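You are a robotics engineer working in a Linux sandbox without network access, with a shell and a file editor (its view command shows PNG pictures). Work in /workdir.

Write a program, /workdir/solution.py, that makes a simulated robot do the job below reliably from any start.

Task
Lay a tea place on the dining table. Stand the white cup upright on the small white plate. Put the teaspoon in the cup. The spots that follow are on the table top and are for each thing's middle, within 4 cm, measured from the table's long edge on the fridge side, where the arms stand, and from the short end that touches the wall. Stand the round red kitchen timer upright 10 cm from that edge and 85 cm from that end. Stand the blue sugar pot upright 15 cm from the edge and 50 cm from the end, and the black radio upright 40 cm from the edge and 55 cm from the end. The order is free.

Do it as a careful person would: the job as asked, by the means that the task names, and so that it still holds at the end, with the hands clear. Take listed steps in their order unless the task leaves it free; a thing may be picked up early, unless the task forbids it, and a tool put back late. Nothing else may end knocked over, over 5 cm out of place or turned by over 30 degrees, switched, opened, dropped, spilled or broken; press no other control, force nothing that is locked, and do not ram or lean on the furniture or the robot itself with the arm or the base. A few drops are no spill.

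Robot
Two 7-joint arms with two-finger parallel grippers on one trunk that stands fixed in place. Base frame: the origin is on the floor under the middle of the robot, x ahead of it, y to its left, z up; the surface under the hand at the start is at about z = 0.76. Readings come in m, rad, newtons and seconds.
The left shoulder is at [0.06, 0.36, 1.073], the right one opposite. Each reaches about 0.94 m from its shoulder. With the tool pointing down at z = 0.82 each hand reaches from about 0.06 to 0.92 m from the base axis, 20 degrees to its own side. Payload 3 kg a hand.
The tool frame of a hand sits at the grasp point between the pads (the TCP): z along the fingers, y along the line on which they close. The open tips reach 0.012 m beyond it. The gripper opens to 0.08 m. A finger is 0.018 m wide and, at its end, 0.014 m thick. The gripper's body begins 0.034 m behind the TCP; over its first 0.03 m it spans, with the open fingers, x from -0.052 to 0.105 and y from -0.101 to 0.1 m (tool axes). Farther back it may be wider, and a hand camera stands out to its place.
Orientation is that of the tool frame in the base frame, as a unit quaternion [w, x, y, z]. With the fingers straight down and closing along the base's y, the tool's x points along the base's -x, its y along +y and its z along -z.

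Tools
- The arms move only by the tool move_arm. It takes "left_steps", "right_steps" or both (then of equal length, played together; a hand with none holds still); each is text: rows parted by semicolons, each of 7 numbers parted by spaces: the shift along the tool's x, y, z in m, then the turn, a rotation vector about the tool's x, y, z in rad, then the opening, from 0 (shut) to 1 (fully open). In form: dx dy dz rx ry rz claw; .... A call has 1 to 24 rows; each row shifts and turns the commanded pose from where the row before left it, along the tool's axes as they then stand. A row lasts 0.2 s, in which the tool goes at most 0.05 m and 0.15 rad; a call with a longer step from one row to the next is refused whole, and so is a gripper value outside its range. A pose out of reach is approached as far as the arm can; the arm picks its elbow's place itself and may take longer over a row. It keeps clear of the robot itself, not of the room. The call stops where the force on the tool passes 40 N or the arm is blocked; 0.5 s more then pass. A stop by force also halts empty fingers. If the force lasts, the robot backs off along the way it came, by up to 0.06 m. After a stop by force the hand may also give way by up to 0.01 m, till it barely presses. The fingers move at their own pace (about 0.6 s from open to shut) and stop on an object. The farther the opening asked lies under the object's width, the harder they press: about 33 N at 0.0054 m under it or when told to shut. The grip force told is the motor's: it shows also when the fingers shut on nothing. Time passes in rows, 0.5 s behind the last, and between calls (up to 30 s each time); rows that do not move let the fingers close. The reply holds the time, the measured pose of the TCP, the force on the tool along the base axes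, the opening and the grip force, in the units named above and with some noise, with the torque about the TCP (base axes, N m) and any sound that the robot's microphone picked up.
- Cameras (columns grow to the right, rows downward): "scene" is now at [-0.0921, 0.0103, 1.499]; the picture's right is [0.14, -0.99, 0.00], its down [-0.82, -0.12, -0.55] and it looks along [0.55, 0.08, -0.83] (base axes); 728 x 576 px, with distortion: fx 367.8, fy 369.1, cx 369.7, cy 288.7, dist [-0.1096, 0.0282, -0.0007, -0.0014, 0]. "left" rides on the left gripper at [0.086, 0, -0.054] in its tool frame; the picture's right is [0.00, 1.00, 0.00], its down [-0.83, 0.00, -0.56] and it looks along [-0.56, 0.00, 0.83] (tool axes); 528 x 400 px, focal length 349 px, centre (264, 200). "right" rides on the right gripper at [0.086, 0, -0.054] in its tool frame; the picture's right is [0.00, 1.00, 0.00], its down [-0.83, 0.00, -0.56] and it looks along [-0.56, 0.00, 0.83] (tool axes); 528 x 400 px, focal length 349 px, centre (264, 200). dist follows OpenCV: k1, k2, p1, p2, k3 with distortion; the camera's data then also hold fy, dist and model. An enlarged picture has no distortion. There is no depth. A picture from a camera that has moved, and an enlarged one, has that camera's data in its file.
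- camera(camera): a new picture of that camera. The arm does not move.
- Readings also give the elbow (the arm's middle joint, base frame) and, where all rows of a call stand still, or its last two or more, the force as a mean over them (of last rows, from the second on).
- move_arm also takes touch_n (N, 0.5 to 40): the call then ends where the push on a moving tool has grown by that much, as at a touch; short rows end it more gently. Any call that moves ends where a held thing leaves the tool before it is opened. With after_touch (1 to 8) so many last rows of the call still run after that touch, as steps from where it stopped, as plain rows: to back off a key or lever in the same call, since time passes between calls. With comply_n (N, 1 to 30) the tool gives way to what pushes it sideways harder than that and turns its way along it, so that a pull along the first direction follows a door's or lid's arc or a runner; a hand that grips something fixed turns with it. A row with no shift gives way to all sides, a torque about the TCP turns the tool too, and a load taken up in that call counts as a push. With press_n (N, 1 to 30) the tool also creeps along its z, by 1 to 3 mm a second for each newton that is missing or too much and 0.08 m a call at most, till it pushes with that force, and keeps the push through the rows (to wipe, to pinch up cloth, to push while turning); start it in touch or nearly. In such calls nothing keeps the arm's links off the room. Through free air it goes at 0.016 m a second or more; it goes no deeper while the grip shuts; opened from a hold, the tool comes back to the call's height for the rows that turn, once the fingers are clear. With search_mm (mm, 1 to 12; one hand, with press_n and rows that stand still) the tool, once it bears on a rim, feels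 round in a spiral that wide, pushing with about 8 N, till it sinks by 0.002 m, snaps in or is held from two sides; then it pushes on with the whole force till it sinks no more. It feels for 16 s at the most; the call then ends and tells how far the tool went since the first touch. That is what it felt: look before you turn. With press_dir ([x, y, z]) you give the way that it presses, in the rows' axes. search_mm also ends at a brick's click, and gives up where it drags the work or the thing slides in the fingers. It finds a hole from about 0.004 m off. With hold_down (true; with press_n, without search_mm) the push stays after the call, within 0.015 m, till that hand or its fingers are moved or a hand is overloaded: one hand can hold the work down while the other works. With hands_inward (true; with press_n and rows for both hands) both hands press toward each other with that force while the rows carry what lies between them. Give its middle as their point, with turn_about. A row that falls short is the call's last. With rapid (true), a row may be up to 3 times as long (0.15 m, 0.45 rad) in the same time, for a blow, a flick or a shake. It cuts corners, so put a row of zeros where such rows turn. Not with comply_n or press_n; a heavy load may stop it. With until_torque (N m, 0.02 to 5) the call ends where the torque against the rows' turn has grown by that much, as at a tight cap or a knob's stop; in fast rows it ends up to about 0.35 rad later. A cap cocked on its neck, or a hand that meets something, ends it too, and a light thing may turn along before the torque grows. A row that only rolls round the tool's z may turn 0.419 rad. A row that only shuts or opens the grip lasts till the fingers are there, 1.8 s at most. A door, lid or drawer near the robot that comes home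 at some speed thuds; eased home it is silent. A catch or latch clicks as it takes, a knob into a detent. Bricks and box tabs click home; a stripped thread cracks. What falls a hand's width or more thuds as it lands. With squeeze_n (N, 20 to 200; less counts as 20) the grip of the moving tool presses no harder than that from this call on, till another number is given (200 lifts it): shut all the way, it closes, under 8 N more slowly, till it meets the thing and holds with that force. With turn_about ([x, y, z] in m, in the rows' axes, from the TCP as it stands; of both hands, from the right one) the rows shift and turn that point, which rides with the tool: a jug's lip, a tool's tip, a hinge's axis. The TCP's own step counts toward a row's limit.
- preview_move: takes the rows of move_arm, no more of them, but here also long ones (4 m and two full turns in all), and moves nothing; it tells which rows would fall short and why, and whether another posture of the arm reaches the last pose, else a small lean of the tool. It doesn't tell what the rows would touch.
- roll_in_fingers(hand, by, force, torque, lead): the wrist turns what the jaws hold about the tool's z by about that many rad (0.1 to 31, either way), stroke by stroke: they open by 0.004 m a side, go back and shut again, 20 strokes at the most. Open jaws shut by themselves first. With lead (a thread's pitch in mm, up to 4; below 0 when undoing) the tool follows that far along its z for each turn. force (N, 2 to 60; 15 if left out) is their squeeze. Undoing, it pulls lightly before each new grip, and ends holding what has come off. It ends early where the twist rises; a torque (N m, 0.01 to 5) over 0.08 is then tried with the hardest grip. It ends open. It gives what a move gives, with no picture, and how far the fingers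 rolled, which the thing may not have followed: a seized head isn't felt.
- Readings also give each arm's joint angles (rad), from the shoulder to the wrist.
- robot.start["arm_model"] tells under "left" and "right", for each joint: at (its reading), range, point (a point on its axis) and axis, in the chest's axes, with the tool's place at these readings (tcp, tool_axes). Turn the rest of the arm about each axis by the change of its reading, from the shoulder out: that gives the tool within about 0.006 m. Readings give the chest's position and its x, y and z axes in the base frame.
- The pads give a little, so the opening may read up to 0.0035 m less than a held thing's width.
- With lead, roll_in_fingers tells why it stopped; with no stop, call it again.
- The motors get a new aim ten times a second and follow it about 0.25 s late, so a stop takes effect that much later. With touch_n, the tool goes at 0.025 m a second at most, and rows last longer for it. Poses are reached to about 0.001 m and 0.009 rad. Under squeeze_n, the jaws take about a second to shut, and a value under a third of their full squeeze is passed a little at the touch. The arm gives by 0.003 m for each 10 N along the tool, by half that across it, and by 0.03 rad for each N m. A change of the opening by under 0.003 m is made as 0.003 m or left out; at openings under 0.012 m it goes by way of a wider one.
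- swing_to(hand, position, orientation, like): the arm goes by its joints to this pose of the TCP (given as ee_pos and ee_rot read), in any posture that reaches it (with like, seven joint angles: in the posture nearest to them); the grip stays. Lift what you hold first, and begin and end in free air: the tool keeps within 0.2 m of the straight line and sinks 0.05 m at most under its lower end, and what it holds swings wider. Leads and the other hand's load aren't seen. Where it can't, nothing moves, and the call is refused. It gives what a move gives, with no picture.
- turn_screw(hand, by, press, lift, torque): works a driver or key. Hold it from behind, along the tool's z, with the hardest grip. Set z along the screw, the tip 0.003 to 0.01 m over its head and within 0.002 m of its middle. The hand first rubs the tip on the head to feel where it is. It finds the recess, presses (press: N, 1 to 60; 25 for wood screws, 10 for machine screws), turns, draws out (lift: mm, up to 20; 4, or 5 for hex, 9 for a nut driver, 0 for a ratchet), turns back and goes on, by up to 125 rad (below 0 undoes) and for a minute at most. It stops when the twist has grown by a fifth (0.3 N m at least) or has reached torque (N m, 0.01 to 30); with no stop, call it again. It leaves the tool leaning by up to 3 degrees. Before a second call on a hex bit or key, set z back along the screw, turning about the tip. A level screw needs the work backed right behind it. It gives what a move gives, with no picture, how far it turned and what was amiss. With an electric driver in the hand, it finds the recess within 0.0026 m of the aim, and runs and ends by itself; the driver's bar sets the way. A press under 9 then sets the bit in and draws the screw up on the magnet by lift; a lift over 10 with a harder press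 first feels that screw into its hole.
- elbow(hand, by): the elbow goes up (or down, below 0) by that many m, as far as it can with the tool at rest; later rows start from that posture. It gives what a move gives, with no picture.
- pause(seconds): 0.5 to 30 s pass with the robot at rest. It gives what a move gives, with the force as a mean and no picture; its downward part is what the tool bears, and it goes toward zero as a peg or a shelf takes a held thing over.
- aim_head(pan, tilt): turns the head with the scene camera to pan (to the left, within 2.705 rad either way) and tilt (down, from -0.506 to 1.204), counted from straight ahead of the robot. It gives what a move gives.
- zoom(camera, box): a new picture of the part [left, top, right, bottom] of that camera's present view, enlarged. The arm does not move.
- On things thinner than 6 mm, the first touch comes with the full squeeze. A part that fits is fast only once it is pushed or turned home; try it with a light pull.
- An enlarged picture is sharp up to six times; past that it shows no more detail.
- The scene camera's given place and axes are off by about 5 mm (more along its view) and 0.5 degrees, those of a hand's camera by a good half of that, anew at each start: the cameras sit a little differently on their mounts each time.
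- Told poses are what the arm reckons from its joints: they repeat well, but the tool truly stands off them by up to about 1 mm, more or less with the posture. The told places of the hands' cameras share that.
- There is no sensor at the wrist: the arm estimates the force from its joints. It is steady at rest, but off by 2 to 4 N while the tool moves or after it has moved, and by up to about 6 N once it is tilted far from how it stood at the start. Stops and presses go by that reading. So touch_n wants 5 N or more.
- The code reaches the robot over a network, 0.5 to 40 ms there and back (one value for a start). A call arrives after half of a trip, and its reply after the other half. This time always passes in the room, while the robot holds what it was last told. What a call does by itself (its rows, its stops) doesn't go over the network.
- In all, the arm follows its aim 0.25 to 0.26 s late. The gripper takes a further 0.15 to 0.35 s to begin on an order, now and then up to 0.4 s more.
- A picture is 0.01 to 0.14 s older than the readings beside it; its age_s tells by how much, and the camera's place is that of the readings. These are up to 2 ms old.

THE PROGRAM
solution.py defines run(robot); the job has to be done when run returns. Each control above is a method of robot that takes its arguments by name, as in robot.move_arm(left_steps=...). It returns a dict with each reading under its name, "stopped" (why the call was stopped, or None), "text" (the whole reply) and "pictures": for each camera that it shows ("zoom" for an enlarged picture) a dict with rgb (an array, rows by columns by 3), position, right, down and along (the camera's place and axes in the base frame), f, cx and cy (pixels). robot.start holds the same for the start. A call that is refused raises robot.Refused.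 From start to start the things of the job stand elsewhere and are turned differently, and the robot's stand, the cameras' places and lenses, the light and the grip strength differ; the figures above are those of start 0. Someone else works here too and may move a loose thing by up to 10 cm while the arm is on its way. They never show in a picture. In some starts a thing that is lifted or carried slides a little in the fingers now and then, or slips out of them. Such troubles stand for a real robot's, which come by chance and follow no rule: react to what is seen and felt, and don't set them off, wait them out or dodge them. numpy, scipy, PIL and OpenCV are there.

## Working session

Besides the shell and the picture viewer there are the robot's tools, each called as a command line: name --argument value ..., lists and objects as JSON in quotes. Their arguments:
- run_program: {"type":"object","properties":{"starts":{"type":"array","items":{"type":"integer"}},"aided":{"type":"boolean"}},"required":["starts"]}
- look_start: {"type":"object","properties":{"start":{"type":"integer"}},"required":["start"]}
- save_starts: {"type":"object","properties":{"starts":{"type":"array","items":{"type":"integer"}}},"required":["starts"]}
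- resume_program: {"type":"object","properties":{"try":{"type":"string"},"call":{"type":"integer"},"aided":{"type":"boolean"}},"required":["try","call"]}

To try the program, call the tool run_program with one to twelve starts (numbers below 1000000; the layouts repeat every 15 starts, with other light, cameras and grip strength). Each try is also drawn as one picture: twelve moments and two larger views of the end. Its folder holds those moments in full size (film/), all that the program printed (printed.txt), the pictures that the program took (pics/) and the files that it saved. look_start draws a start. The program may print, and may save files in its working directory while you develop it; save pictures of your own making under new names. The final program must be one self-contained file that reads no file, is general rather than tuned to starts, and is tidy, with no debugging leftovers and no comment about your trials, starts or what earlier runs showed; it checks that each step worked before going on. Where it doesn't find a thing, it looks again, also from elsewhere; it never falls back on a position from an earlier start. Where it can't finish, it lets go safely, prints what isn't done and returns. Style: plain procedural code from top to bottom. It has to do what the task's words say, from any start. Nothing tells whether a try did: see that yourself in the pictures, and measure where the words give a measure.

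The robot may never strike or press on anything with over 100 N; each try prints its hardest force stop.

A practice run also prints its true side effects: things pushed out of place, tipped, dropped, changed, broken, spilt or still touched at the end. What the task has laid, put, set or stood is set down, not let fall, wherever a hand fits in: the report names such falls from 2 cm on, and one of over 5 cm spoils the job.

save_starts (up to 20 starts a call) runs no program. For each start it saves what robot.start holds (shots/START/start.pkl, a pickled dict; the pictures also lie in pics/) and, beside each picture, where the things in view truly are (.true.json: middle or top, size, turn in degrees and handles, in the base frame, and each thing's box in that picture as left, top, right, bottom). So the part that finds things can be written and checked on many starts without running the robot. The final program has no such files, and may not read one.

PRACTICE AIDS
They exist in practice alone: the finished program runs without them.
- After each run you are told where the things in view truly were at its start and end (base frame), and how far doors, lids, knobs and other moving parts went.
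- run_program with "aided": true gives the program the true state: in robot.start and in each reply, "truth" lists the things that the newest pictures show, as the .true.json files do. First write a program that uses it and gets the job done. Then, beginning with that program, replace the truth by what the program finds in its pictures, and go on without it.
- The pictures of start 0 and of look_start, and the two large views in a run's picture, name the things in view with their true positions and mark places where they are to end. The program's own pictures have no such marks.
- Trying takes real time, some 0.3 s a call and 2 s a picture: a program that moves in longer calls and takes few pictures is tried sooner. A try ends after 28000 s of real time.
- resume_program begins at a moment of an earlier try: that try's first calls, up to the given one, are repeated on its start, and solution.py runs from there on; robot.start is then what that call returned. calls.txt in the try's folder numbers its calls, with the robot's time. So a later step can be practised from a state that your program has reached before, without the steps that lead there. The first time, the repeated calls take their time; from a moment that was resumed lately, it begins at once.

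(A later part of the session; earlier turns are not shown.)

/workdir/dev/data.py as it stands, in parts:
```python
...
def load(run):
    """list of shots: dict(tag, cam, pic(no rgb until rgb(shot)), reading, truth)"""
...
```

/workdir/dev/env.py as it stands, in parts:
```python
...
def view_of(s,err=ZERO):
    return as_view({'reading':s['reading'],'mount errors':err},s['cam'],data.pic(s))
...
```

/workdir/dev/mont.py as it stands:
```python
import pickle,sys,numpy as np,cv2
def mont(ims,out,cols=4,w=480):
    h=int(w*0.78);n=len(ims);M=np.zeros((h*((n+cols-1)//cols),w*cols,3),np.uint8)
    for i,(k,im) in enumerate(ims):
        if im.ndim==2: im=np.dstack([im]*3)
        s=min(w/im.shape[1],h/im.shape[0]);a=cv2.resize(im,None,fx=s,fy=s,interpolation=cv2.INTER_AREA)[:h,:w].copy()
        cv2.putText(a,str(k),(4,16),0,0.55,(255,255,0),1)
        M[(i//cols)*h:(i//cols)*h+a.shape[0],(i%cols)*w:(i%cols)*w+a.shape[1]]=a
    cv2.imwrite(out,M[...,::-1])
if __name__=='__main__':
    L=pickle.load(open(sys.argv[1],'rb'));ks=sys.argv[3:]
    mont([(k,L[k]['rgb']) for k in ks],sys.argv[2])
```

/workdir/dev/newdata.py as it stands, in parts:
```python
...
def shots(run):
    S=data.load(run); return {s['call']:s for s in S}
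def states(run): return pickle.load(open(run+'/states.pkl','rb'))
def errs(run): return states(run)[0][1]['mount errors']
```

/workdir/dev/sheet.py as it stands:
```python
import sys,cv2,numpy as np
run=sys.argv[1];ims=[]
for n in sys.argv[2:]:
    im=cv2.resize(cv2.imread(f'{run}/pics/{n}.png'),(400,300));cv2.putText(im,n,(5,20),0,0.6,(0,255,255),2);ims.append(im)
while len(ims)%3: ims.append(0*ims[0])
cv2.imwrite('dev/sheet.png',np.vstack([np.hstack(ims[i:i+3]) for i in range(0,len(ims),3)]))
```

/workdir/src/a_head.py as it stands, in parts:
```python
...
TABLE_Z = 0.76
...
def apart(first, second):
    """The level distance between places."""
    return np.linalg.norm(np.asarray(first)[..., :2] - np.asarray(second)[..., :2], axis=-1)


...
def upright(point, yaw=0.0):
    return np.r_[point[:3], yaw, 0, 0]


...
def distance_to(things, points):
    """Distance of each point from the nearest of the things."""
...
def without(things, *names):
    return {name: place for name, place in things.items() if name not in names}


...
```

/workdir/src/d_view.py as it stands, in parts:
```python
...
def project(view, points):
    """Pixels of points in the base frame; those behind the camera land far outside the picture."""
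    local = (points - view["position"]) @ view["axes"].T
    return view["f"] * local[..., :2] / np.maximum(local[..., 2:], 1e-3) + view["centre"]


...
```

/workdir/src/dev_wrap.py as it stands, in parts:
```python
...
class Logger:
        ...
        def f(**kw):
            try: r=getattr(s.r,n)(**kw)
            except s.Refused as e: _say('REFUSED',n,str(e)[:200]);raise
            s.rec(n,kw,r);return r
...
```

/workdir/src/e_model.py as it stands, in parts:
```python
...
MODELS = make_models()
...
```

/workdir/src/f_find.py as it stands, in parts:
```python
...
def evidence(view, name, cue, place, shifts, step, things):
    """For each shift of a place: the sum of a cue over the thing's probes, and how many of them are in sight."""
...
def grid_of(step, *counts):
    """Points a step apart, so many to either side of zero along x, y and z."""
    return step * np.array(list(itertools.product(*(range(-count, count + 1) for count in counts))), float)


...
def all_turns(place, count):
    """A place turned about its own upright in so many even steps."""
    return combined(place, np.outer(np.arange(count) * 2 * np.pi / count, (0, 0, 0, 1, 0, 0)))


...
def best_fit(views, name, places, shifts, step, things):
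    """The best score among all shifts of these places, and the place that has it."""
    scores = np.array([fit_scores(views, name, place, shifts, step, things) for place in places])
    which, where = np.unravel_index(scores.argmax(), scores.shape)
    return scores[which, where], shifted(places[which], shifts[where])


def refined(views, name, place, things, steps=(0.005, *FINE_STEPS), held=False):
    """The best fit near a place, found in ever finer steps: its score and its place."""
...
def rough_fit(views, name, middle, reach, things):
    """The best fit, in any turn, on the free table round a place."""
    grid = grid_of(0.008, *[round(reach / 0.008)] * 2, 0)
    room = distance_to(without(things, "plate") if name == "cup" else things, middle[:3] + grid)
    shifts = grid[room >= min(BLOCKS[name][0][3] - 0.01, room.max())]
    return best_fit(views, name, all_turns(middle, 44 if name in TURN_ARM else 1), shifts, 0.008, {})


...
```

```bash
cd /workdir; grep -n -E "DROP|spoon|PLAN|search" runs/020_start111/out.txt | cut -c1-230 | sed -n 1,90p
```

```text
10:  37.5     fit_anywhere spoon 0.49 [ 0.643  0.383  0.76  -2.061  0.     0.   ] err 2 1 mm -0 deg (18s)
11:  37.5   search ['radio', 'plate', 'pot', 'cup', 'timer', 'spoon'] unseen [] (66s)
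13:  37.5 choose PLAN timer left cost 0.54 pick [ 0.732  0.4    0.792 -1.047  0.    -0.   ] put [ 0.435 -0.139  0.792 -1.047  0.    -0.   ] rise 0.045 (11s)
29:  75.7     fit_nearby #34 spoon 0.42 [ 0.642  0.383  0.76  -2.051  0.     0.   ] d=1 err 1 1 mm 0 deg 
30:  75.7     score_in_place #34 spoon 0.42 
47:  98.7     fit_nearby #49 spoon 0.43 [ 0.643  0.384  0.76  -2.061  0.     0.   ] d=1 err 2 2 mm -0 deg 
48:  98.7 survey open ('pot', 'radio', 'cup', 'spoon') 
49:  98.7 choose PLAN pot left cost 0.00 pick [ 0.4    0.164  0.824 -0.524  0.    -0.   ] put [ 0.454  0.154  0.824 -0.524  0.    -0.   ] rise 0.025 (9s)
65: 117.6     fit_nearby #59 spoon 0.10 [ 0.63   0.371  0.76  -2.061  0.     0.   ] d=18 err -11 -11 mm -0 deg 
66: 117.6     score_in_place #59 spoon 0.10 
71: 124.4     fit_nearby #65 spoon 0.12 [ 0.543  0.271  0.76  -1.325  0.     0.   ] d=151 err -98 -111 mm 42 deg 
72: 124.4     score_in_place #65 spoon 0.10 
84: 134.8     fit_nearby #74 spoon 0.44 [ 0.643  0.383  0.76  -2.061  0.     0.   ] d=1 err 2 1 mm -0 deg 
85: 134.8 survey open ('radio', 'cup', 'spoon') 
86: 134.8 choose PLAN cup right cost 0.49 pick [ 0.601 -0.36   0.808 -0.768  0.    -0.   ] put [ 0.489  0.004  0.813 -0.768  0.    -0.   ] rise 0.045 (4s)
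102: 149.3     fit_nearby #84 spoon 0.44 [ 0.643  0.384  0.76  -2.061  0.     0.   ] d=1 err 2 2 mm -0 deg 
103: 149.3     score_in_place #84 spoon 0.44 
105: 160.9 DROP cup 0.050 [0.482, -0.009, 0.798] 145.0 tilt 33 [0.736, 0.861] off 0.014
114: 171.5     fit_nearby #95 spoon 0.43 [ 0.643  0.384  0.76  -2.061  0.     0.   ] d=1 err 2 2 mm -0 deg 
118: 203.5   search ['cup'] unseen [] (20s)
119: 203.5 survey open ('radio', 'cup', 'spoon') (22s)
120: 203.5 choose PLAN cup left cost 1.35 pick [ 0.482 -0.01   0.825 -0.97   0.015 -0.182] put [ 0.485  0.005  0.822 -0.999  0.     0.3  ] rise 0.067 (6s)
136: 238.1     fit_nearby #121 spoon 0.16 [ 0.569  0.313  0.76  -3.451  0.     0.   ] d=101 err -72 -69 mm -80 deg 
137: 238.1     score_in_place #121 spoon 0.10 
156: 258.3     fit_nearby #135 spoon 0.43 [ 0.643  0.384  0.76  -2.061  0.     0.   ] d=0 err 2 2 mm -0 deg 
157: 258.3 survey open ('radio', 'spoon') 
158: 258.3 choose PLAN spoon left cost 4.11 pick [ 0.662  0.419  0.772 -2.061  0.    -0.   ] put [ 0.464  0.023  0.877 -0.752  0.     1.17 ] rise 0.025 (4s)
159: 269.5   fit_nearby #139 spoon 0.52 [ 0.642  0.383  0.76  -2.061  0.     0.   ] d=1 err 1 1 mm -0 deg 
160: 271.8   score_in_place #141 spoon 0.29 
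161: 271.8     fit_nearby #141 spoon 0.29 [ 0.643  0.385  0.76  -2.061  0.     0.   ] d=2 err 2 3 mm -0 deg 
162: 271.8     score_in_place #141 spoon 0.29 
163: 273.5   score_in_place #145 spoon 0.18 
174: 273.5     fit_nearby #145 spoon 0.40 [ 0.643  0.384  0.76  -2.061  0.     0.   ] d=1 err 2 2 mm -0 deg 
175: 273.5     score_in_place #145 spoon 0.40 
177: 286.4 DROP spoon 0.085 [0.51, 0.115, 0.763] -27.0 tilt 178 [0.756, 0.769] off 0.113
185: 293.9     fit_nearby #157 spoon 0.41 [ 0.506  0.117  0.76  -0.506  0.    -0.   ] d=33 err -4 2 mm -2 deg TILT 178 
186: 293.9   confirm spoon UNSURE 
188: 327.3     fit_anywhere spoon 0.35 [ 0.511  0.116  0.76  -0.46   0.     0.   ] err 1 1 mm 1 deg TILT 178 (16s)
189: 327.3     fit_leaning spoon 0.45 [ 0.51   0.115  0.76  -0.458  0.     0.1  ] [0.51, 0.115, 0.763] (16s)
190: 327.3   search ['spoon'] unseen [] (32s)
191: 327.3 survey open ('radio', 'spoon') (34s)
192: 327.3 choose PLAN pot left cost 0.99 pick [ 0.439  0.165  0.824 -0.785  0.    -0.   ] put [ 0.411  0.314  0.824 -0.785  0.    -0.   ] rise 0.025 (8s)
203: 367.1   confirm spoon UNSURE 
206: 398.8     fit_anywhere spoon 0.34 [ 0.51   0.116  0.76  -0.466  0.     0.   ] err 0 1 mm 0 deg TILT 178 (15s)
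207: 398.8     fit_leaning spoon 0.47 [ 0.51   0.116  0.758 -0.478  0.     0.072] [0.51, 0.115, 0.763] (16s)
208: 398.8   search ['pot', 'spoon'] unseen [] (32s)
209: 398.8 survey open ('pot', 'radio', 'spoon') (34s)
210: 398.8 choose PLAN pot left cost 0.64 pick [ 0.531  0.184  0.824 -0.262  0.    -0.   ] put [ 0.54   0.297  0.824 -0.262  0.    -0.   ] rise 0.025 (9s)
226: 435.8     fit_nearby #210 spoon 0.36 [ 0.51   0.116  0.757 -0.478  0.     0.062] d=1 err -0 1 mm -0 deg TILT 178 
227: 435.8     score_in_place #210 spoon 0.36 
230: 443.0     fit_nearby #216 spoon 0.12 [ 0.568  0.172  0.749 -3.315 -0.03  -0.139] d=81 err 58 57 mm -163 deg TILT 178 
231: 443.0     score_in_place #216 spoon 0.10 
242: 452.7   confirm spoon UNSURE 
244: 485.6     fit_anywhere spoon 0.35 [ 0.511  0.116  0.76  -0.466  0.     0.   ] err 1 1 mm 0 deg TILT 178 (17s)
245: 485.6     fit_leaning spoon 0.48 [ 0.51   0.116  0.758 -0.478  0.     0.06 ] [0.51, 0.115, 0.763] (17s)
246: 485.6   search ['spoon'] unseen [] (34s)
247: 485.6 survey open ('pot', 'radio', 'spoon') (36s)
248: 485.6 choose PLAN radio right cost 1.13 pick [ 0.768 -0.136  0.948  1.965 -0.45  -0.   ] put [ 0.736  0.16   0.948  2.226 -0.45  -0.   ] rise 0.025 
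264: 525.2     fit_nearby #250 spoon 0.41 [ 0.502  0.116  0.766 -0.488  0.     0.04 ] d=8 err -8 1 mm -1 deg TILT 178 
265: 525.2     score_in_place #250 spoon 0.42 
273: 535.4     fit_nearby #255 spoon 0.19 [ 0.51   0.113  0.757 -0.426  0.     0.06 ] d=3 err -0 -2 mm 3 deg TILT 178 
274: 535.4     score_in_place #255 spoon 0.19 
285: 547.9   confirm spoon UNSURE 
287: 581.3     fit_anywhere spoon 0.33 [ 0.511  0.116  0.76  -0.456  0.     0.   ] err 1 1 mm 1 deg TILT 178 (17s)
288: 581.3     fit_leaning spoon 0.45 [ 0.51   0.116  0.758 -0.48   0.     0.058] [0.51, 0.115, 0.763] (15s)
289: 581.3   search ['spoon'] unseen [] (32s)
290: 581.3 survey open ('pot', 'spoon') (34s)
291: 581.3 choose PLAN spoon right cost 2.01 pick [0.455 0.144 0.776 2.662 0.    0.542] put [ 0.456 -0.013  0.899  3.709  0.    -0.57 ] rise 0.025 
292: 620.3   fit_nearby #285 spoon 0.37 [ 0.506  0.115  0.755 -0.48   0.     0.088] d=4 err -4 -0 mm -1 deg TILT 178 
293: 622.9   score_in_place #287 spoon 0.38 
294: 622.9     fit_nearby #287 spoon 0.38 [ 0.506  0.115  0.756 -0.48   0.     0.077] d=0 err -4 -0 mm -1 deg TILT 178 
295: 622.9     score_in_place #287 spoon 0.38 
296: 625.0   score_in_place #291 spoon 0.41 
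307: 625.0     fit_nearby #291 spoon 0.41 [ 0.507  0.115  0.754 -0.48   0.     0.047] d=1 err -3 -0 mm -1 deg TILT 178 
308: 625.0     score_in_place #291 spoon 0.41 
310: 636.8 DROP spoon 0.060 [0.41, 0.075, 0.762] -14.0 tilt 177 [0.756, 0.769] off 0.102
318: 644.7     fit_nearby #302 spoon 0.24 [ 0.521  0.072  0.76  -0.195  0.     0.   ] d=50 err 111 -3 mm 3 deg TILT 177 
319: 644.7   confirm spoon UNSURE 
321: 677.0     fit_anywhere spoon 0.28 [ 0.718 -0.765  0.76  -1.414  0.     0.   ] err 308 -840 mm -67 deg TILT 177 (18s)
323: 677.0     fit_leaning spoon 0.26 [ 0.446  0.071  0.767 -0.143  0.    -0.083] [0.41, 0.075, 0.762] (18s)
325: 740.4     fit_anywhere spoon 0.26 [ 0.725 -0.773  0.76  -1.511  0.    -0.   ] err 315 -848 mm -73 deg TILT 177 (35s)
327: 740.4     fit_leaning spoon 0.25 [ 0.447  0.071  0.767 -0.143  0.    -0.088] [0.41, 0.075, 0.762] (35s)
328: 740.4   search ['spoon'] unseen [] (107s)
329: 740.4 survey open ('pot', 'spoon') (109s)
330: 740.4 choose PLAN pot left cost 0.08 pick [ 0.512  0.314  0.824 -0.785  0.    -0.   ] put [ 0.44   0.164  0.824 -0.785  0.    -0.   ] rise 0.025 
346: 777.2     fit_nearby #346 spoon 0.27 [ 0.718 -0.765  0.76  -1.408  0.     0.   ] d=11 err 308 -840 mm -67 deg TILT 177 
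347: 777.2     score_in_place #346 spoon 0.25 
366: 795.3     fit_nearby #360 spoon 0.27 [ 0.718 -0.766  0.76  -1.408  0.     0.   ] d=9 err 308 -841 mm -67 deg TILT 177 
367: 795.3   confirm spoon UNSURE 
369: 826.6     fit_anywhere spoon 0.27 [ 0.718 -0.766  0.76  -1.414  0.     0.   ] err 308 -841 mm -67 deg TILT 177 (18s)
```

```bash
cd /workdir; cat dev/newdata.py dev/env.py; ls runs/020_start111/pics | head -5;  ls runs/020_start111/pics | wc -l
```

```text
exec(open('/workdir/dev/env.py').read())
def shots(run):
    S=data.load(run); return {s['call']:s for s in S}
def states(run): return pickle.load(open(run+'/states.pkl','rb'))
def errs(run): return states(run)[0][1]['mount errors']
import sys,time,os;sys.path.insert(0,'/workdir/dev')
import data,pickle,glob
from mont import mont
for f in sorted(glob.glob('/workdir/src/[a-z]_*.py')): exec(compile(open(f).read(),f,'exec'))
np.set_printoptions(precision=3,suppress=True,linewidth=200)
RUNS=sorted(glob.glob('runs/00[5-7]*'))
ZERO={c:np.zeros(6) for c in CAMERAS}
def view_of(s,err=ZERO):
    return as_view({'reading':s['reading'],'mount errors':err},s['cam'],data.pic(s))
def first_views(S,err=ZERO):
    return [view_of(s,err) for s in [s for s in S if s['tag']=='survey'][:2]+[s for s in S if s['tag']=='scan']]
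def calib(run): return pickle.load(open(run+'/calib.pkl','rb'))
def overlay(v,name,place,scale=1,things={},im=None):
    im=cv2.resize(v['rgb'],None,fx=scale,fy=scale,interpolation=cv2.INTER_CUBIC) if im is None else im
    for cue in MODELS[name]:
        P,_=showing(v,name,place,cue,things)
        for u in (project(v,P)+0.5)*scale-0.5:
            if np.abs(u).max()<5000: cv2.circle(im,(int(u[0]*8),int(u[1]*8)),14,(0,255,0) if cue=='edge' else (255,0,255),-1,cv2.LINE_AA,3)
    return im
000_left.json
000_left.png
000_right.json
000_right.png
000_scene.json
724
```

```bash
cd /workdir; cat dev/data.py; ls runs/020_start111/pics | grep png | sed -n 108,135p | tr '\n' ' '; python - <<'E'
import pickle
L=pickle.load(open('runs/020_start111/log.pkl','rb'))
for i in range(296,325):
    n,kw,tag,r=L[i];print(i,n,tag,list(r.get('pictures',{})))
E
```

```text
import pickle,glob,json,os,numpy as np,cv2
NM={'tea cup':'cup','dessert plate':'plate','teaspoon':'spoon','kitchen timer':'timer','sugar pot':'pot','radio':'radio','recipe file':'file'}
def place(t):
    n=NM[t['name']];y=np.radians(t['yaw']);p=np.array([*t['centre'][:2],t['foot_top_z'][0],y])
    if n=='cup': p[:2]-=0.0195*np.array([np.cos(y),np.sin(y)])
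    if n=='file': p[3]-=np.pi/2
    return p
def load(run):
    """list of shots: dict(tag, cam, pic(no rgb until rgb(shot)), reading, truth)"""
    L=pickle.load(open(run+'/log.pkl','rb'))
    files=sorted(f for f in glob.glob(run+'/pics/*.png') if not os.path.basename(f).startswith('000'))
    out=[];T={};k=0;RD={}
    for i,(n,kw,tag,r) in enumerate(L):
        for t in r.get('truth') or []:
            if t['name'] in NM: T[NM[t['name']]]=(place(t),t)
            if t['name']=='dining table': T['table']=(np.array([t['top'][0]-0.385,t['top'][1]+0.915,0.76,0]),t)
        if 'file' in T and 'table' not in T: T['table']=(np.array([T['file'][0][0]-0.17,T['file'][0][1]+0.19,0.76,0]),None)
        RD={**RD,**r}
        if n in('camera','zoom'):
            pic=dict(list(r['pictures'].values())[0]);f=files[k];k+=1
            assert f.endswith(list(r['pictures'])[0]+'.png'),(f,i)
            out.append(dict(tag=tag,cam=kw['camera'],pic=pic,reading=RD,truth=dict(T),file=f,run=run,call=i,fresh=[NM.get(t['name']) for t in r.get('truth') or []]))
    return out
def rgb(s):
    return cv2.imread(s['file'])[...,::-1].copy()
def pic(s): return {**s['pic'],'rgb':rgb(s)}
289_right.png 290_zoom.png 298_zoom.png 299_zoom.png 301_left.png 303_left.png 305_left.png 309_right.png 311_right.png 314_right.png 322_right.png 323_zoom.png 325_right.png 327_right.png 328_zoom.png 329_zoom.png 340_zoom.png 341_zoom.png 343_left.png 345_left.png 347_left.png 351_right.png 353_right.png 355_right.png 360_left.png 362_left.png 364_left.png 366_left.png 296 move_arm  []
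297 move_arm  []
298 move_arm let_go []
299 move_arm park/travel []
300 swing_to park []
301 zoom survey ['zoom']
302 zoom survey ['zoom']
303 move_arm survey/scan/travel []
304 camera survey/scan ['left']
305 move_arm survey/scan/travel []
306 camera survey/scan ['left']
307 move_arm survey/scan/travel []
308 camera survey/scan ['left']
309 move_arm survey/scan/park/travel []
310 swing_to survey/scan/park []
311 move_arm survey/scan/travel []
312 camera survey/scan ['right']
313 move_arm survey/scan/travel []
314 camera survey/scan ['right']
315 move_arm survey/scan/travel []
316 camera survey/scan ['right']
317 move_arm survey/scan/park/travel []
318 swing_to survey/scan/park []
319 move_arm survey/search/scan/travel []
320 camera survey/search/scan ['left']
321 move_arm survey/search/scan/travel []
322 camera survey/search/scan ['left']
323 move_arm survey/search/scan/travel []
324 camera survey/search/scan ['left']
```

```bash
cd /workdir; python - <<'E'
exec(open('dev/newdata.py').read())
run='runs/020_start111'
S=shots(run)
names=[os.path.basename(S[c]['file'])[:-4] for c in S if 301<=c<=337]
print([(c,os.path.basename(S[c]['file'])) for c in S if 301<=c<=337])
os.system('python dev/sheet.py %s %s'%(run,' '.join(names[:12])))
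E
```

```text
[(301, '340_zoom.png'), (302, '341_zoom.png'), (304, '343_left.png'), (306, '345_left.png'), (308, '347_left.png'), (312, '351_right.png'), (314, '353_right.png'), (316, '355_right.png'), (320, '360_left.png'), (322, '362_left.png'), (324, '364_left.png'), (326, '366_left.png'), (329, '369_right.png'), (331, '371_right.png'), (333, '373_right.png'), (335, '375_right.png')]
```

View /workdir/dev/sheet.png

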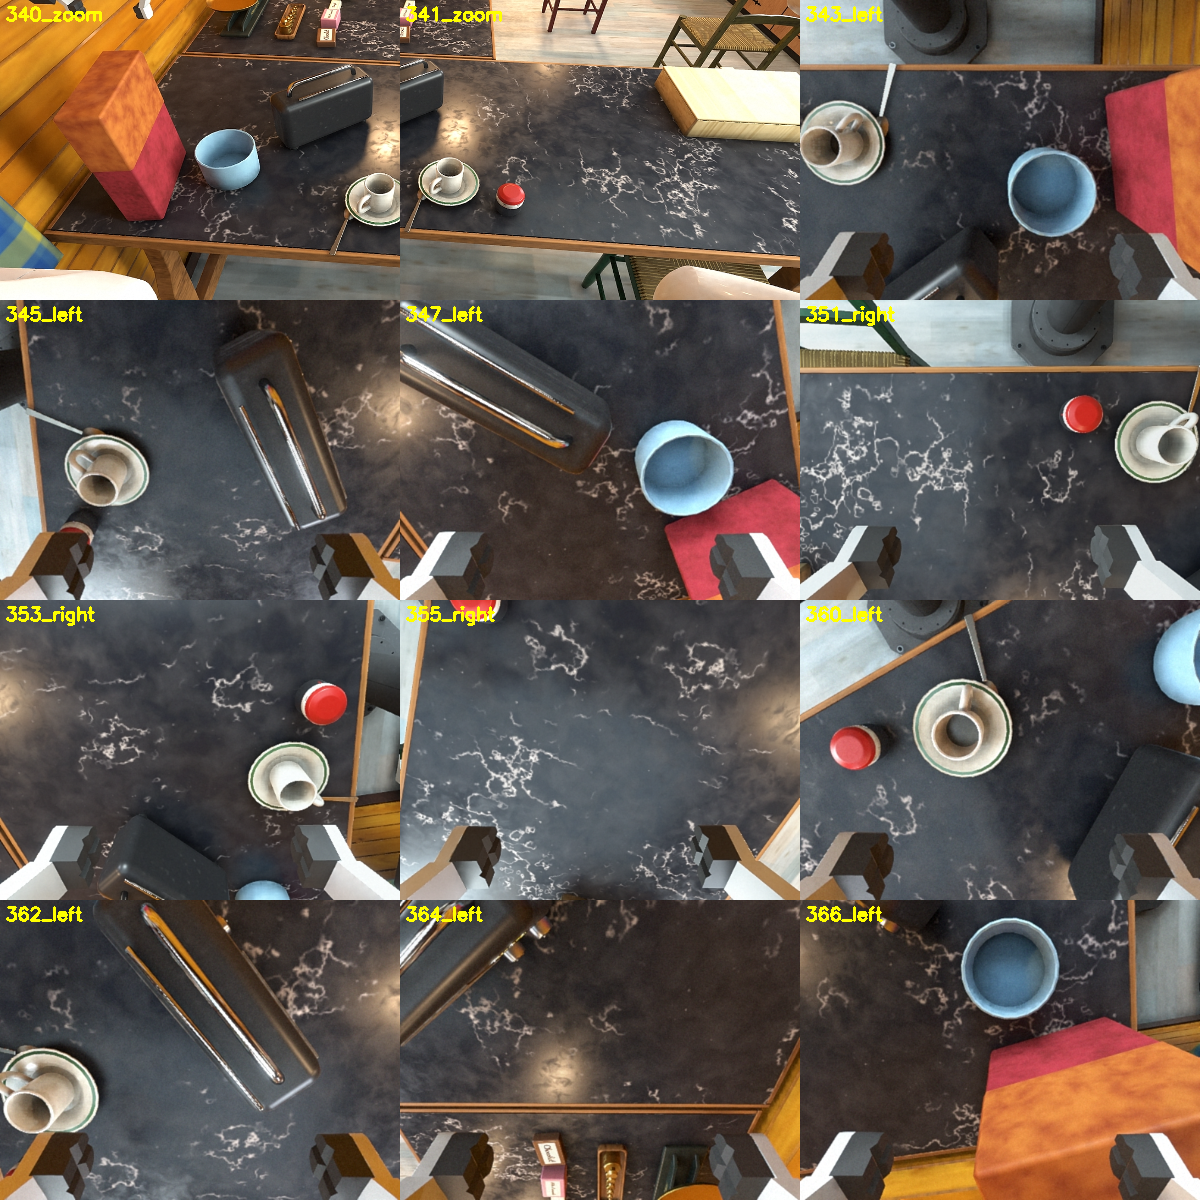

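```bash
cd /workdir; cat > dev/tsp.py <<'E'
exec(open('dev/newdata.py').read())
run='runs/020_start111'
S=shots(run);E=errs(run)
st=[s for s in states(run) if s[0]==300][0]
world,things=st[1],st[2]
print(things)
V=[view_of(S[c],E) for c in S if 301<=c<=316]
W=V+[view_of(S[c],E) for c in S if 317<=c<=337]
th=without(things,'spoon')
true=upright((0.41,0.075,0.76),np.radians(-14))
for views in (V,W):
    print('plate hides',refined(views,'spoon',true,th))
    print('not',refined(views,'spoon',true,without(th,'plate')))
    print('lean hides',refined(views,'spoon',true+np.r_[0,0,0,0,0,0.05],th))
    print('lean not',refined(views,'spoon',true+np.r_[0,0,0,0,0,0.05],without(th,'plate')))
    print('rough',rough_fit(views,'spoon',true,0.08,th), rough_fit(views,'spoon',true,0.008,th))
    for cue in MODELS['spoon']:
        print(cue,sum(evidence(v,'spoon',cue,true,np.zeros((1,3)),0.002,th) for v in views).T)
E
python dev/tsp.py
```

```text
{'file': array([ 0.503,  0.521,  0.76 ,  0.137,  0.   , -0.   ]), 'wall': array([ 0.738,  0.76 ,  0.76 , -0.003,  0.   ,  0.   ]), 'plate': array([ 0.484,  0.005,  0.76 ,  0.   ,  0.   , -0.   ]), 'timer': array([ 0.432, -0.137,  0.76 ,  0.   ,  0.   ,  0.   ]), 'cup': array([ 0.484,  0.004,  0.765,  2.474,  0.   , -0.   ]), 'pot': array([0.558, 0.36 , 0.76 , 0.   , 0.   , 0.   ]), 'radio': array([0.735, 0.157, 0.76 , 2.237, 0.   , 0.   ]), 'spoon': array([0.472, 0.062, 0.76 , 0.428, 0.   , 0.   ])}
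plate hides (np.float64(0.2333007352628539), array([ 0.417,  0.074,  0.76 , -0.244,  0.   ,  0.   ]))
not (np.float64(0.2679501874571233), array([ 0.436,  0.07 ,  0.76 , -0.214,  0.   ,  0.   ]))
lean hides (np.float64(0.411688223944021), array([ 0.411,  0.076,  0.757, -0.234,  0.   ,  0.083]))
lean not (np.float64(0.2821868330044052), array([ 0.443,  0.067,  0.758, -0.234,  0.   ,  0.092]))
rough (np.float64(0.26032721996307373), array([ 0.346,  0.003,  0.76 ,  1.755,  0.   , -0.   ])) (np.float64(0.16586323082447052), array([ 0.418,  0.083,  0.76 ,  0.041,  0.   , -0.   ]))
edge [[155.931 280.219]]
edge of bowl [[ 4.667 34.   ]]
plate hides (np.float64(0.23864056121139957), array([ 0.419,  0.073,  0.76 , -0.244,  0.   ,  0.   ]))
not (np.float64(0.27250932510620857), array([ 0.428,  0.071,  0.76 , -0.234,  0.   ,  0.   ]))
lean hides (np.float64(0.439339609884348), array([ 0.411,  0.076,  0.757, -0.233,  0.   ,  0.083]))
lean not (np.float64(0.2837726902674115), array([ 0.429,  0.071,  0.759, -0.244,  0.   ,  0.04 ]))
rough (np.float64(0.25463274121284485), array([ 0.346,  0.003,  0.76 ,  1.755,  0.   , -0.   ])) (np.float64(0.16444291174411774), array([ 0.418,  0.067,  0.76 , -3.1  ,  0.   , -0.   ]))
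edge [[220.608 386.688]]
edge of bowl [[ 8.376 46.   ]]
```

```bash
cd /workdir; grep -h -E "DROP|fit_anywhere spoon|fit_leaning" runs/020_start1{05,08,10}/out.txt | cut -c1-200
```

```text
  36.3     fit_anywhere spoon 0.59 [ 0.561  0.189  0.76   1.571  0.    -0.   ] err 1 -0 mm 0 deg (17s)
 173.3 DROP cup 0.079 [0.55, -0.23, 0.792] -154.0 tilt 54 [0.725, 0.86] off 0.127
 214.6     fit_leaning cup 0.50 [ 0.554 -0.187  0.767 -2.122  0.053  0.278] [0.539, -0.209, 0.795] (17s)
 256.6 DROP cup 0.065 [0.549, -0.184, 0.793] -81.0 tilt 47 [0.726, 0.86] off 0.104
 298.3     fit_leaning cup 0.51 [ 0.56  -0.154  0.77  -1.654  0.13   0.346] [0.554, -0.182, 0.795] (18s)
 373.7 DROP spoon 0.033 [0.704, -0.085, 0.786] 179.0 tilt 8 [0.773, 0.799] off 0.065
 412.9     fit_anywhere spoon 0.27 [ 0.726 -0.794  0.76   1.539  0.     0.   ] err 22 -709 mm -91 deg TILT 8 (16s)
 412.9     fit_leaning spoon 0.22 [ 0.597 -0.168  0.772  2.316  0.     0.27 ] [0.704, -0.085, 0.786] (16s)
 474.7     fit_anywhere spoon 0.24 [ 0.727 -0.781  0.76   1.481  0.     0.   ] err 23 -696 mm -94 deg TILT 8 (32s)
 474.7     fit_leaning spoon 0.15 [ 0.802 -0.268  0.761 -1.546  0.     0.   ] [0.704, -0.085, 0.786] (32s)
 546.2     fit_anywhere spoon 0.27 [ 0.726 -0.795  0.76   1.539  0.     0.   ] err 22 -710 mm -91 deg TILT 8 (16s)
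 546.2     fit_leaning spoon 0.22 [ 0.593 -0.163  0.769  2.285  0.     0.313] [0.704, -0.085, 0.786] (16s)
 606.3     fit_anywhere spoon 0.25 [ 0.824 -0.37   0.76  -1.053  0.     0.   ] err 120 -285 mm 121 deg TILT 8 (34s)
 606.3     fit_leaning spoon 0.21 [ 0.593 -0.163  0.769  2.285  0.     0.352] [0.704, -0.085, 0.786] (29s)
 696.6     fit_anywhere spoon 0.27 [ 0.726 -0.794  0.76   1.539  0.     0.   ] err 22 -709 mm -91 deg TILT 8 (17s)
 696.6     fit_leaning spoon 0.22 [ 0.593 -0.163  0.771  2.295  0.     0.307] [0.704, -0.085, 0.786] (17s)
 756.6     fit_anywhere spoon 0.23 [ 0.872 -0.654  0.76   3.297  0.     0.   ] err 168 -569 mm 10 deg TILT 8 (35s)
 756.6     fit_leaning spoon 0.21 [ 0.594 -0.165  0.772  2.285  0.     0.332] [0.704, -0.085, 0.786] (35s)
 851.5     fit_anywhere spoon 0.28 [ 0.726 -0.795  0.76   1.539  0.     0.   ] err 22 -710 mm -91 deg TILT 8 (18s)
 851.5     fit_leaning spoon 0.22 [ 0.597 -0.168  0.772  2.316  0.     0.265] [0.704, -0.085, 0.786] (18s)
 913.0     fit_anywhere spoon 0.24 [ 0.726 -0.789  0.76   1.49   0.     0.   ] err 22 -704 mm -94 deg TILT 8 (35s)
 913.0     fit_leaning spoon 0.39 [ 0.705 -0.086  0.784  3.124  0.     0.103] [0.704, -0.085, 0.786] (32s)
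1011.1     fit_anywhere spoon 0.28 [ 0.726 -0.795  0.76   1.539  0.     0.   ] err 65 -648 mm -14 deg TILT 55 (18s)
  37.7     fit_anywhere spoon 0.59 [ 0.54  -0.01   0.76  -1.142  0.    -0.   ] err -0 -1 mm -0 deg (18s)
  88.2 DROP cup 0.076 [0.411, -0.165, 0.794] -48.0 tilt 34 [0.731, 0.857] off 0.121
 128.8     fit_leaning cup 0.48 [ 0.399 -0.134  0.774 -1.043  0.288  0.521] [0.412, -0.166, 0.794] (18s)
 252.1 DROP spoon 0.096 [0.434, 0.021, 0.764] -47.0 tilt 0 [0.76, 0.767] off 0.091
 288.9     fit_anywhere spoon 0.60 [ 0.434  0.021  0.76  -0.815  0.     0.   ] err -0 -0 mm 0 deg (17s)
 288.9     fit_leaning spoon 0.59 [ 0.433  0.021  0.761 -0.815  0.    -0.015] [0.434, 0.021, 0.764] (16s)
 452.1     fit_anywhere spoon 0.26 [ 0.664 -0.831  0.76   1.61   0.    -0.   ] err 302 -774 mm 67 deg TILT 54 (17s)
  38.6     fit_anywhere spoon 0.60 [0.495 0.206 0.76  2.824 0.    0.   ] err 2 -0 mm -0 deg (18s)
 121.8 DROP cup 0.044 [0.474, -0.027, 0.799] -11.0 tilt 0 [0.764, 0.834] off 0.070
 161.8     fit_leaning cup 0.47 [ 0.457 -0.023  0.764 -0.209 -0.    -0.   ] [0.474, -0.027, 0.799] (18s)
 229.8 DROP spoon 0.055 [0.542, -0.042, 0.78] 121.0 tilt 163 [0.755, 0.804] off 0.079
 267.0     fit_anywhere spoon 0.24 [ 0.728 -0.773  0.76   1.541  0.    -0.   ] err 186 -731 mm -33 deg TILT 163 (16s)
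 267.0     fit_leaning spoon 0.39 [ 0.543 -0.041  0.775  2.12   0.    -0.192] [0.542, -0.042, 0.78] (15s)
 352.9     fit_anywhere spoon 0.23 [ 0.522 -0.787  0.76  -2.354  0.     0.   ] err -20 -745 mm 104 deg TILT 163 (16s)
 352.9     fit_leaning spoon 0.39 [ 0.543 -0.041  0.775  2.122  0.    -0.177] [0.542, -0.042, 0.78] (16s)
 445.5     fit_anywhere spoon 0.24 [ 0.728 -0.76   0.76   1.529  0.     0.   ] err 186 -718 mm -33 deg TILT 163 (15s)
 445.5     fit_leaning spoon 0.38 [ 0.543 -0.041  0.775  2.122  0.    -0.197] [0.542, -0.042, 0.78] (14s)
 541.5     fit_anywhere spoon 0.24 [ 0.728 -0.772  0.76   1.549  0.     0.   ] err 280 -735 mm 45 deg TILT 133 (16s)
```

```bash
cd /workdir; cat > dev/spset.py <<'E'
exec(open('dev/newdata.py').read())
def cases(runs=None):
    out=[]
    for run in runs or sorted(glob.glob('runs/020*')):
        S=shots(run);E=errs(run);ST=states(run);L=pickle.load(open(run+'/log.pkl','rb'))
        for call,world,things,plan in ST:
            if plan is None and call+1<len(L) and L[call+1][2]=='survey' and 'spoon' in world['dropped'] and 'spoon' in things:
                c=call+1
                while c<len(L) and L[c][2].startswith('survey'): c+=1
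                V=[k for k in S if call<k<c and 'search' not in S[k]['tag']];W=[k for k in S if call<k<c]
                if len(V)>2: out.append(dict(run=run,call=call,world=world,things=things,V=V,W=W,S=S,E=E,true=S[W[-1]]['truth']['spoon']))
    return out
def views(c,key): return [view_of(c['S'][k],c['E']) for k in c[key]]
if __name__=='__main__':
    for c in cases(): print(c['run'],c['call'],len(c['V']),len(c['W']),c['true'][1]['centre'],c['true'][1]['yaw'],c['true'][1]['tilt'],c['things']['spoon'])
E
python dev/spset.py
```

```text
runs/020_start105 195 8 16 [0.704, -0.085, 0.786] 179.0 8 [ 0.656 -0.098  0.76   2.276  0.     0.   ]
runs/020_start105 237 8 16 [0.704, -0.085, 0.786] 179.0 8 [ 0.727 -0.781  0.76   1.481  0.     0.   ]
runs/020_start105 296 8 16 [0.704, -0.085, 0.786] 179.0 8 [ 0.824 -0.37   0.76  -1.053  0.     0.   ]
runs/020_start105 354 8 16 [0.704, -0.085, 0.786] 179.0 8 [ 0.824 -0.37   0.76  -1.053  0.     0.   ]
runs/020_start108 132 8 8 [0.434, 0.021, 0.764] -47.0 0 [ 0.468 -0.03   0.76  -0.926  0.     0.   ]
runs/020_start110 130 8 8 [0.542, -0.042, 0.78] 121.0 163 [0.504 0.011 0.76  2.353 0.    0.   ]
runs/020_start110 170 8 8 [0.542, -0.042, 0.78] 121.0 163 [ 0.543 -0.041  0.775  2.12   0.    -0.192]
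runs/020_start110 209 8 8 [0.542, -0.042, 0.78] 121.0 163 [ 0.543 -0.041  0.775  2.122  0.    -0.177]
runs/020_start111 155 8 8 [0.51, 0.115, 0.763] -27.0 178 [ 0.505  0.084  0.76  -0.892  0.     0.   ]
runs/020_start111 182 8 8 [0.51, 0.115, 0.763] -27.0 178 [ 0.51   0.115  0.76  -0.458  0.     0.1  ]
runs/020_start111 222 8 8 [0.51, 0.115, 0.763] -27.0 178 [ 0.51   0.116  0.758 -0.478  0.     0.072]
runs/020_start111 261 8 8 [0.51, 0.115, 0.763] -27.0 178 [ 0.51   0.116  0.758 -0.478  0.     0.06 ]
runs/020_start111 300 8 16 [0.41, 0.075, 0.762] -14.0 177 [0.472 0.062 0.76  0.428 0.    0.   ]
runs/020_start111 358 8 16 [0.41, 0.075, 0.762] -14.0 177 [ 0.725 -0.773  0.76  -1.511  0.    -0.   ]
runs/020_start111 400 8 16 [0.41, 0.075, 0.762] -14.0 177 [ 0.725 -0.772  0.76  -1.511  0.    -0.   ]
runs/020_start111 442 8 16 [0.41, 0.075, 0.762] -14.0 177 [ 0.725 -0.773  0.76  -1.511  0.    -0.   ]
runs/020_start111 484 8 16 [0.41, 0.075, 0.762] -14.0 177 [ 0.724 -0.788  0.76   1.511  0.     0.   ]
runs/020_start111 526 8 16 [0.41, 0.075, 0.762] -14.0 177 [ 0.725 -0.773  0.76  -1.511  0.    -0.   ]
runs/020_start111 568 8 16 [0.41, 0.075, 0.762] -14.0 177 [ 0.725 -0.784  0.76  -1.521  0.    -0.   ]
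runs/020_start111 610 8 16 [0.41, 0.075, 0.762] -14.0 177 [ 0.725 -0.765  0.76  -1.511  0.    -0.   ]
runs/020_start111 652 8 16 [0.41, 0.075, 0.762] -14.0 177 [ 0.725 -0.766  0.76  -1.511  0.    -0.   ]
runs/020_start111 694 8 16 [0.41, 0.075, 0.762] -14.0 177 [ 0.725 -0.779  0.76  -1.511  0.    -0.   ]
runs/020_start111 736 8 16 [0.41, 0.075, 0.762] -14.0 177 [ 0.725 -0.771  0.76  -1.511  0.    -0.   ]
runs/020_start111 778 8 16 [0.41, 0.075, 0.762] -14.0 177 [ 0.725 -0.766  0.76  -1.511  0.    -0.   ]
runs/020_start111 820 8 16 [0.41, 0.075, 0.762] -14.0 177 [ 0.725 -0.783  0.76  -1.521  0.     0.   ]
```

```bash
cd /workdir; cat > dev/tsp2.py <<'E'
exec(open('dev/spset.py').read().split("if __name__")[0])
C=[c for c in cases() if (c['run'][-3:],c['call']) in [('105',195),('105',237),('105',296),('110',130),('111',155),('111',300),('111',358)]]
ims=[]
for c in C:
    V=views(c,'V');th=without(c['things'],'spoon');t=c['true'][1]
    rim={('rim' if k=='plate' else k):v for k,v in th.items()};nop=without(th,'plate')
    best=max((refined(V,'spoon',np.r_[t['centre'][:2],t['centre'][2]-0.004,np.radians(t['yaw']),0,p],rim) for p in (-0.2,-0.1,0.08,0.2)),key=score_of)
    p=best[1]
    print(c['run'][-3:],c['call'],'rim %.2f'%best[0],p,'noplate %.2f'%refined(V,'spoon',p,nop)[0],'nothing %.2f'%refined(V,'spoon',p,{})[0],'rough %.2f'%best_fit(V,'spoon',[p],grid_of(0.004,1,1,1),0.008,{})[0], 'rough hidden %.2f'%best_fit(V,'spoon',[p],grid_of(0.004,1,1,1),0.008,rim)[0])
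    if c['call'] in(195,130):
        for v in V:
            u=project(v,p[:3]); 
            if (u>20).all() and (u<np.array(v['rgb'].shape[1::-1])-20).all():
                ims.append(cv2.resize(cv2.getRectSubPix(v['rgb'],(150,150),tuple(u.tolist())),(300,300),interpolation=cv2.INTER_CUBIC))
while len(ims)%4: ims.append(0*ims[0])
cv2.imwrite('dev/sheet.png',np.vstack([np.hstack(ims[i:i+4]) for i in range(0,len(ims),4)])[...,::-1])
E
python dev/tsp2.py
```

```text
105 195 rim 0.36 [ 0.704 -0.086  0.785  3.134  0.     0.118] noplate 0.36 nothing 0.30 rough 0.22 rough hidden 0.25
105 237 rim 0.36 [ 0.705 -0.086  0.785  3.124  0.     0.107] noplate 0.36 nothing 0.30 rough 0.22 rough hidden 0.25
105 296 rim 0.35 [ 0.704 -0.086  0.785  3.124  0.     0.102] noplate 0.35 nothing 0.30 rough 0.21 rough hidden 0.23
110 130 rim 0.40 [ 0.543 -0.041  0.775  2.122  0.    -0.198] noplate 0.40 nothing 0.36 rough 0.35 rough hidden 0.38
111 155 rim 0.45 [ 0.51   0.115  0.76  -0.461  0.     0.102] noplate 0.45 nothing 0.40 rough 0.41 rough hidden 0.46
111 300 rim 0.36 [ 0.411  0.076  0.757 -0.254  0.     0.077] noplate 0.29 nothing 0.24 rough 0.18 rough hidden 0.31
111 358 rim 0.37 [ 0.41   0.076  0.757 -0.254  0.     0.092] noplate 0.30 nothing 0.23 rough 0.19 rough hidden 0.33
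```

View /workdir/dev/sheet.png

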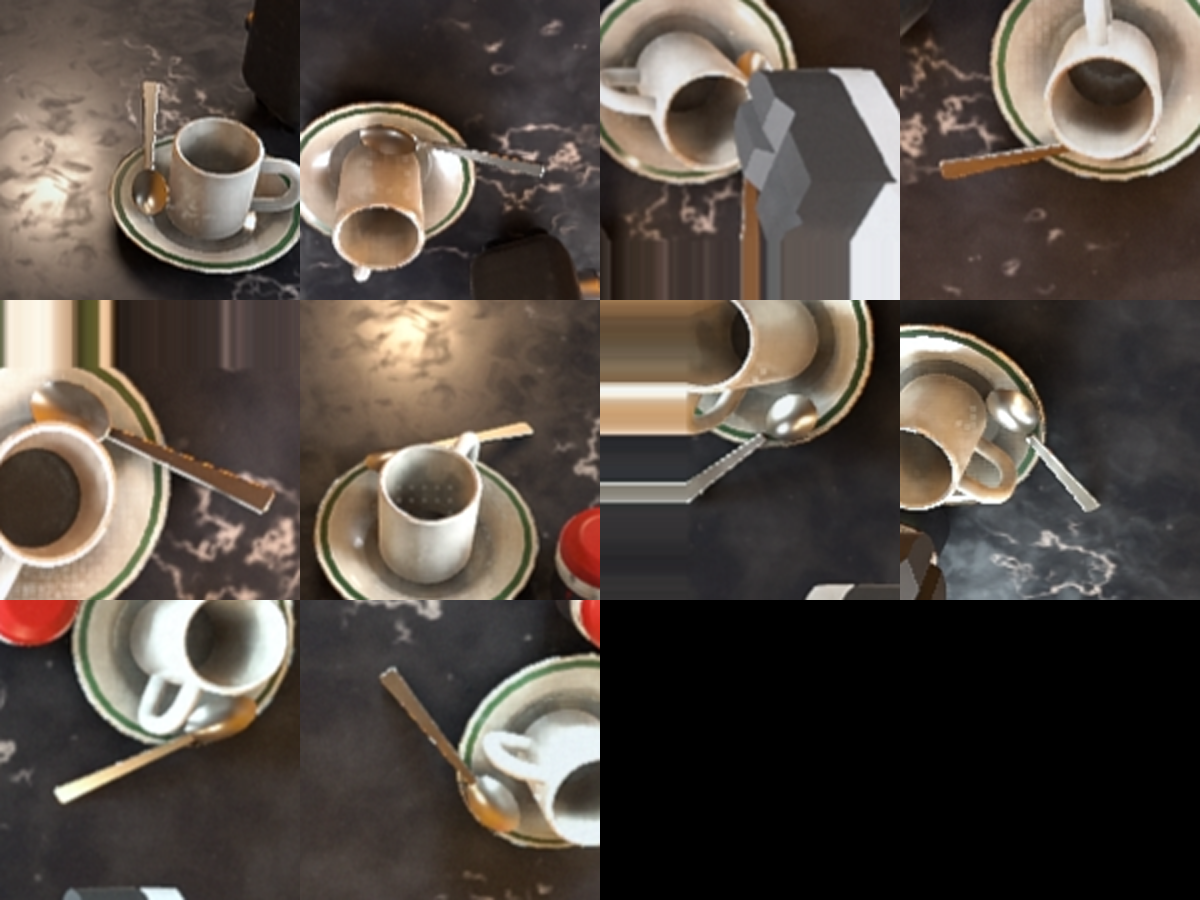

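```bash
cd /workdir; cat > dev/tsp3.py <<'E'
exec(open('dev/spset.py').read().split("if __name__")[0])
C=[c for c in cases() if (c['run'][-3:],c['call']) in [('105',195),('105',296),('110',130),('111',155),('111',300),('111',358)]]
MODELS['shaft']={'edge':MODELS['spoon']['edge']}
for c in C:
    V=views(c,'V');th=without(c['things'],'spoon');t=c['true'][1]
    rim={('rim' if k=='plate' else k):v for k,v in th.items()}
    for model in('spoon','shaft'):
        t0=time.process_time()
        middle=upright([*th['plate'][:2],TABLE_Z+0.012]);shifts=grid_of(0.008,16,16,2)
        shifts=shifts[distance_to(without(th,'plate'),middle[:3]+shifts)>0]
        rough=sorted((best_fit(V,model,turn+np.pad(grid_of(0.15,0,0,2),((0,0),(3,0))),shifts,0.008,{}) for turn in all_turns(middle,44)),key=score_of)[::-1]
        t1=time.process_time()
        fits=[refined(V,'spoon',p,rim) for _,p in rough[:12]]
        print(c['run'][-3:],c['call'],model,'%.0f %.0f s'%(t1-t0,time.process_time()-t1),' '.join('%.2f/%.2f%s'%(r[0],f[0],'*' if apart(f[1],t['centre'])<0.008 else '') for r,f in zip(rough,fits)),flush=True)
E
python dev/tsp3.py
```

```text
105 195 spoon 30 14 s 0.22/0.22 0.21/0.22 0.21/0.36* 0.20/0.19 0.20/0.21 0.20/0.21 0.20/0.18 0.19/0.22 0.19/0.20 0.19/0.17 0.19/0.36* 0.19/0.23
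105 195 shaft 17 13 s 0.35/0.21 0.35/0.22 0.34/0.22 0.34/0.14 0.33/0.22 0.33/0.21 0.33/0.17 0.32/0.17 0.32/0.18 0.32/0.18 0.32/0.19 0.32/0.21
105 296 spoon 28 13 s 0.22/0.22 0.21/0.22 0.21/0.35* 0.20/0.19 0.20/0.17 0.20/0.22 0.20/0.22 0.19/0.20* 0.19/0.21 0.19/0.19 0.19/0.35* 0.19/0.20
105 296 shaft 18 13 s 0.34/0.18 0.34/0.21 0.34/0.19 0.33/0.19 0.33/0.17 0.33/0.18 0.33/0.21 0.32/0.20 0.32/0.21 0.32/0.16 0.32/0.14 0.32/0.17
110 130 spoon 30 10 s 0.31/0.40* 0.28/0.22 0.27/0.21 0.24/0.22 0.24/0.39* 0.23/0.23 0.23/0.23 0.23/0.21 0.23/0.40* 0.22/0.20 0.22/0.20 0.22/0.18
110 130 shaft 17 12 s 0.45/0.39* 0.44/0.25 0.43/0.23 0.43/0.21 0.42/0.21 0.41/0.40* 0.40/0.18 0.38/0.25 0.38/0.21 0.37/0.18 0.35/0.14 0.34/0.19
111 155 spoon 31 9 s 0.32/0.45* 0.31/0.37* 0.29/0.45* 0.25/0.20 0.24/0.21 0.23/0.24 0.23/0.21 0.22/0.23 0.22/0.18 0.22/0.37* 0.21/0.21 0.21/0.16
111 155 shaft 19 11 s 0.39/0.23 0.38/0.32* 0.38/0.22 0.36/0.44* 0.36/0.18 0.36/0.26 0.34/0.25 0.34/0.18 0.34/0.17 0.34/0.29 0.34/0.18 0.34/0.16
111 300 spoon 31 11 s 0.24/0.23 0.23/0.19 0.22/0.21 0.22/0.21 0.22/0.20 0.21/0.21 0.21/0.23 0.21/0.26 0.20/0.21 0.20/0.18 0.20/0.20 0.20/0.17
111 300 shaft 18 11 s 0.40/0.23 0.39/0.22 0.38/0.19 0.38/0.19 0.36/0.24 0.36/0.16 0.35/0.21 0.35/0.26 0.35/0.26 0.35/0.17 0.34/0.18 0.34/0.16
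111 358 spoon 31 11 s 0.23/0.22 0.23/0.18 0.22/0.20 0.22/0.21 0.21/0.21 0.21/0.19 0.21/0.27 0.20/0.31 0.20/0.23 0.20/0.21 0.20/0.20 0.20/0.19
111 358 shaft 18 12 s 0.40/0.37* 0.39/0.22 0.38/0.19 0.37/0.22 0.36/0.29 0.35/0.18 0.35/0.20 0.35/0.24 0.35/0.18 0.35/0.26 0.34/0.18 0.34/0.19
```

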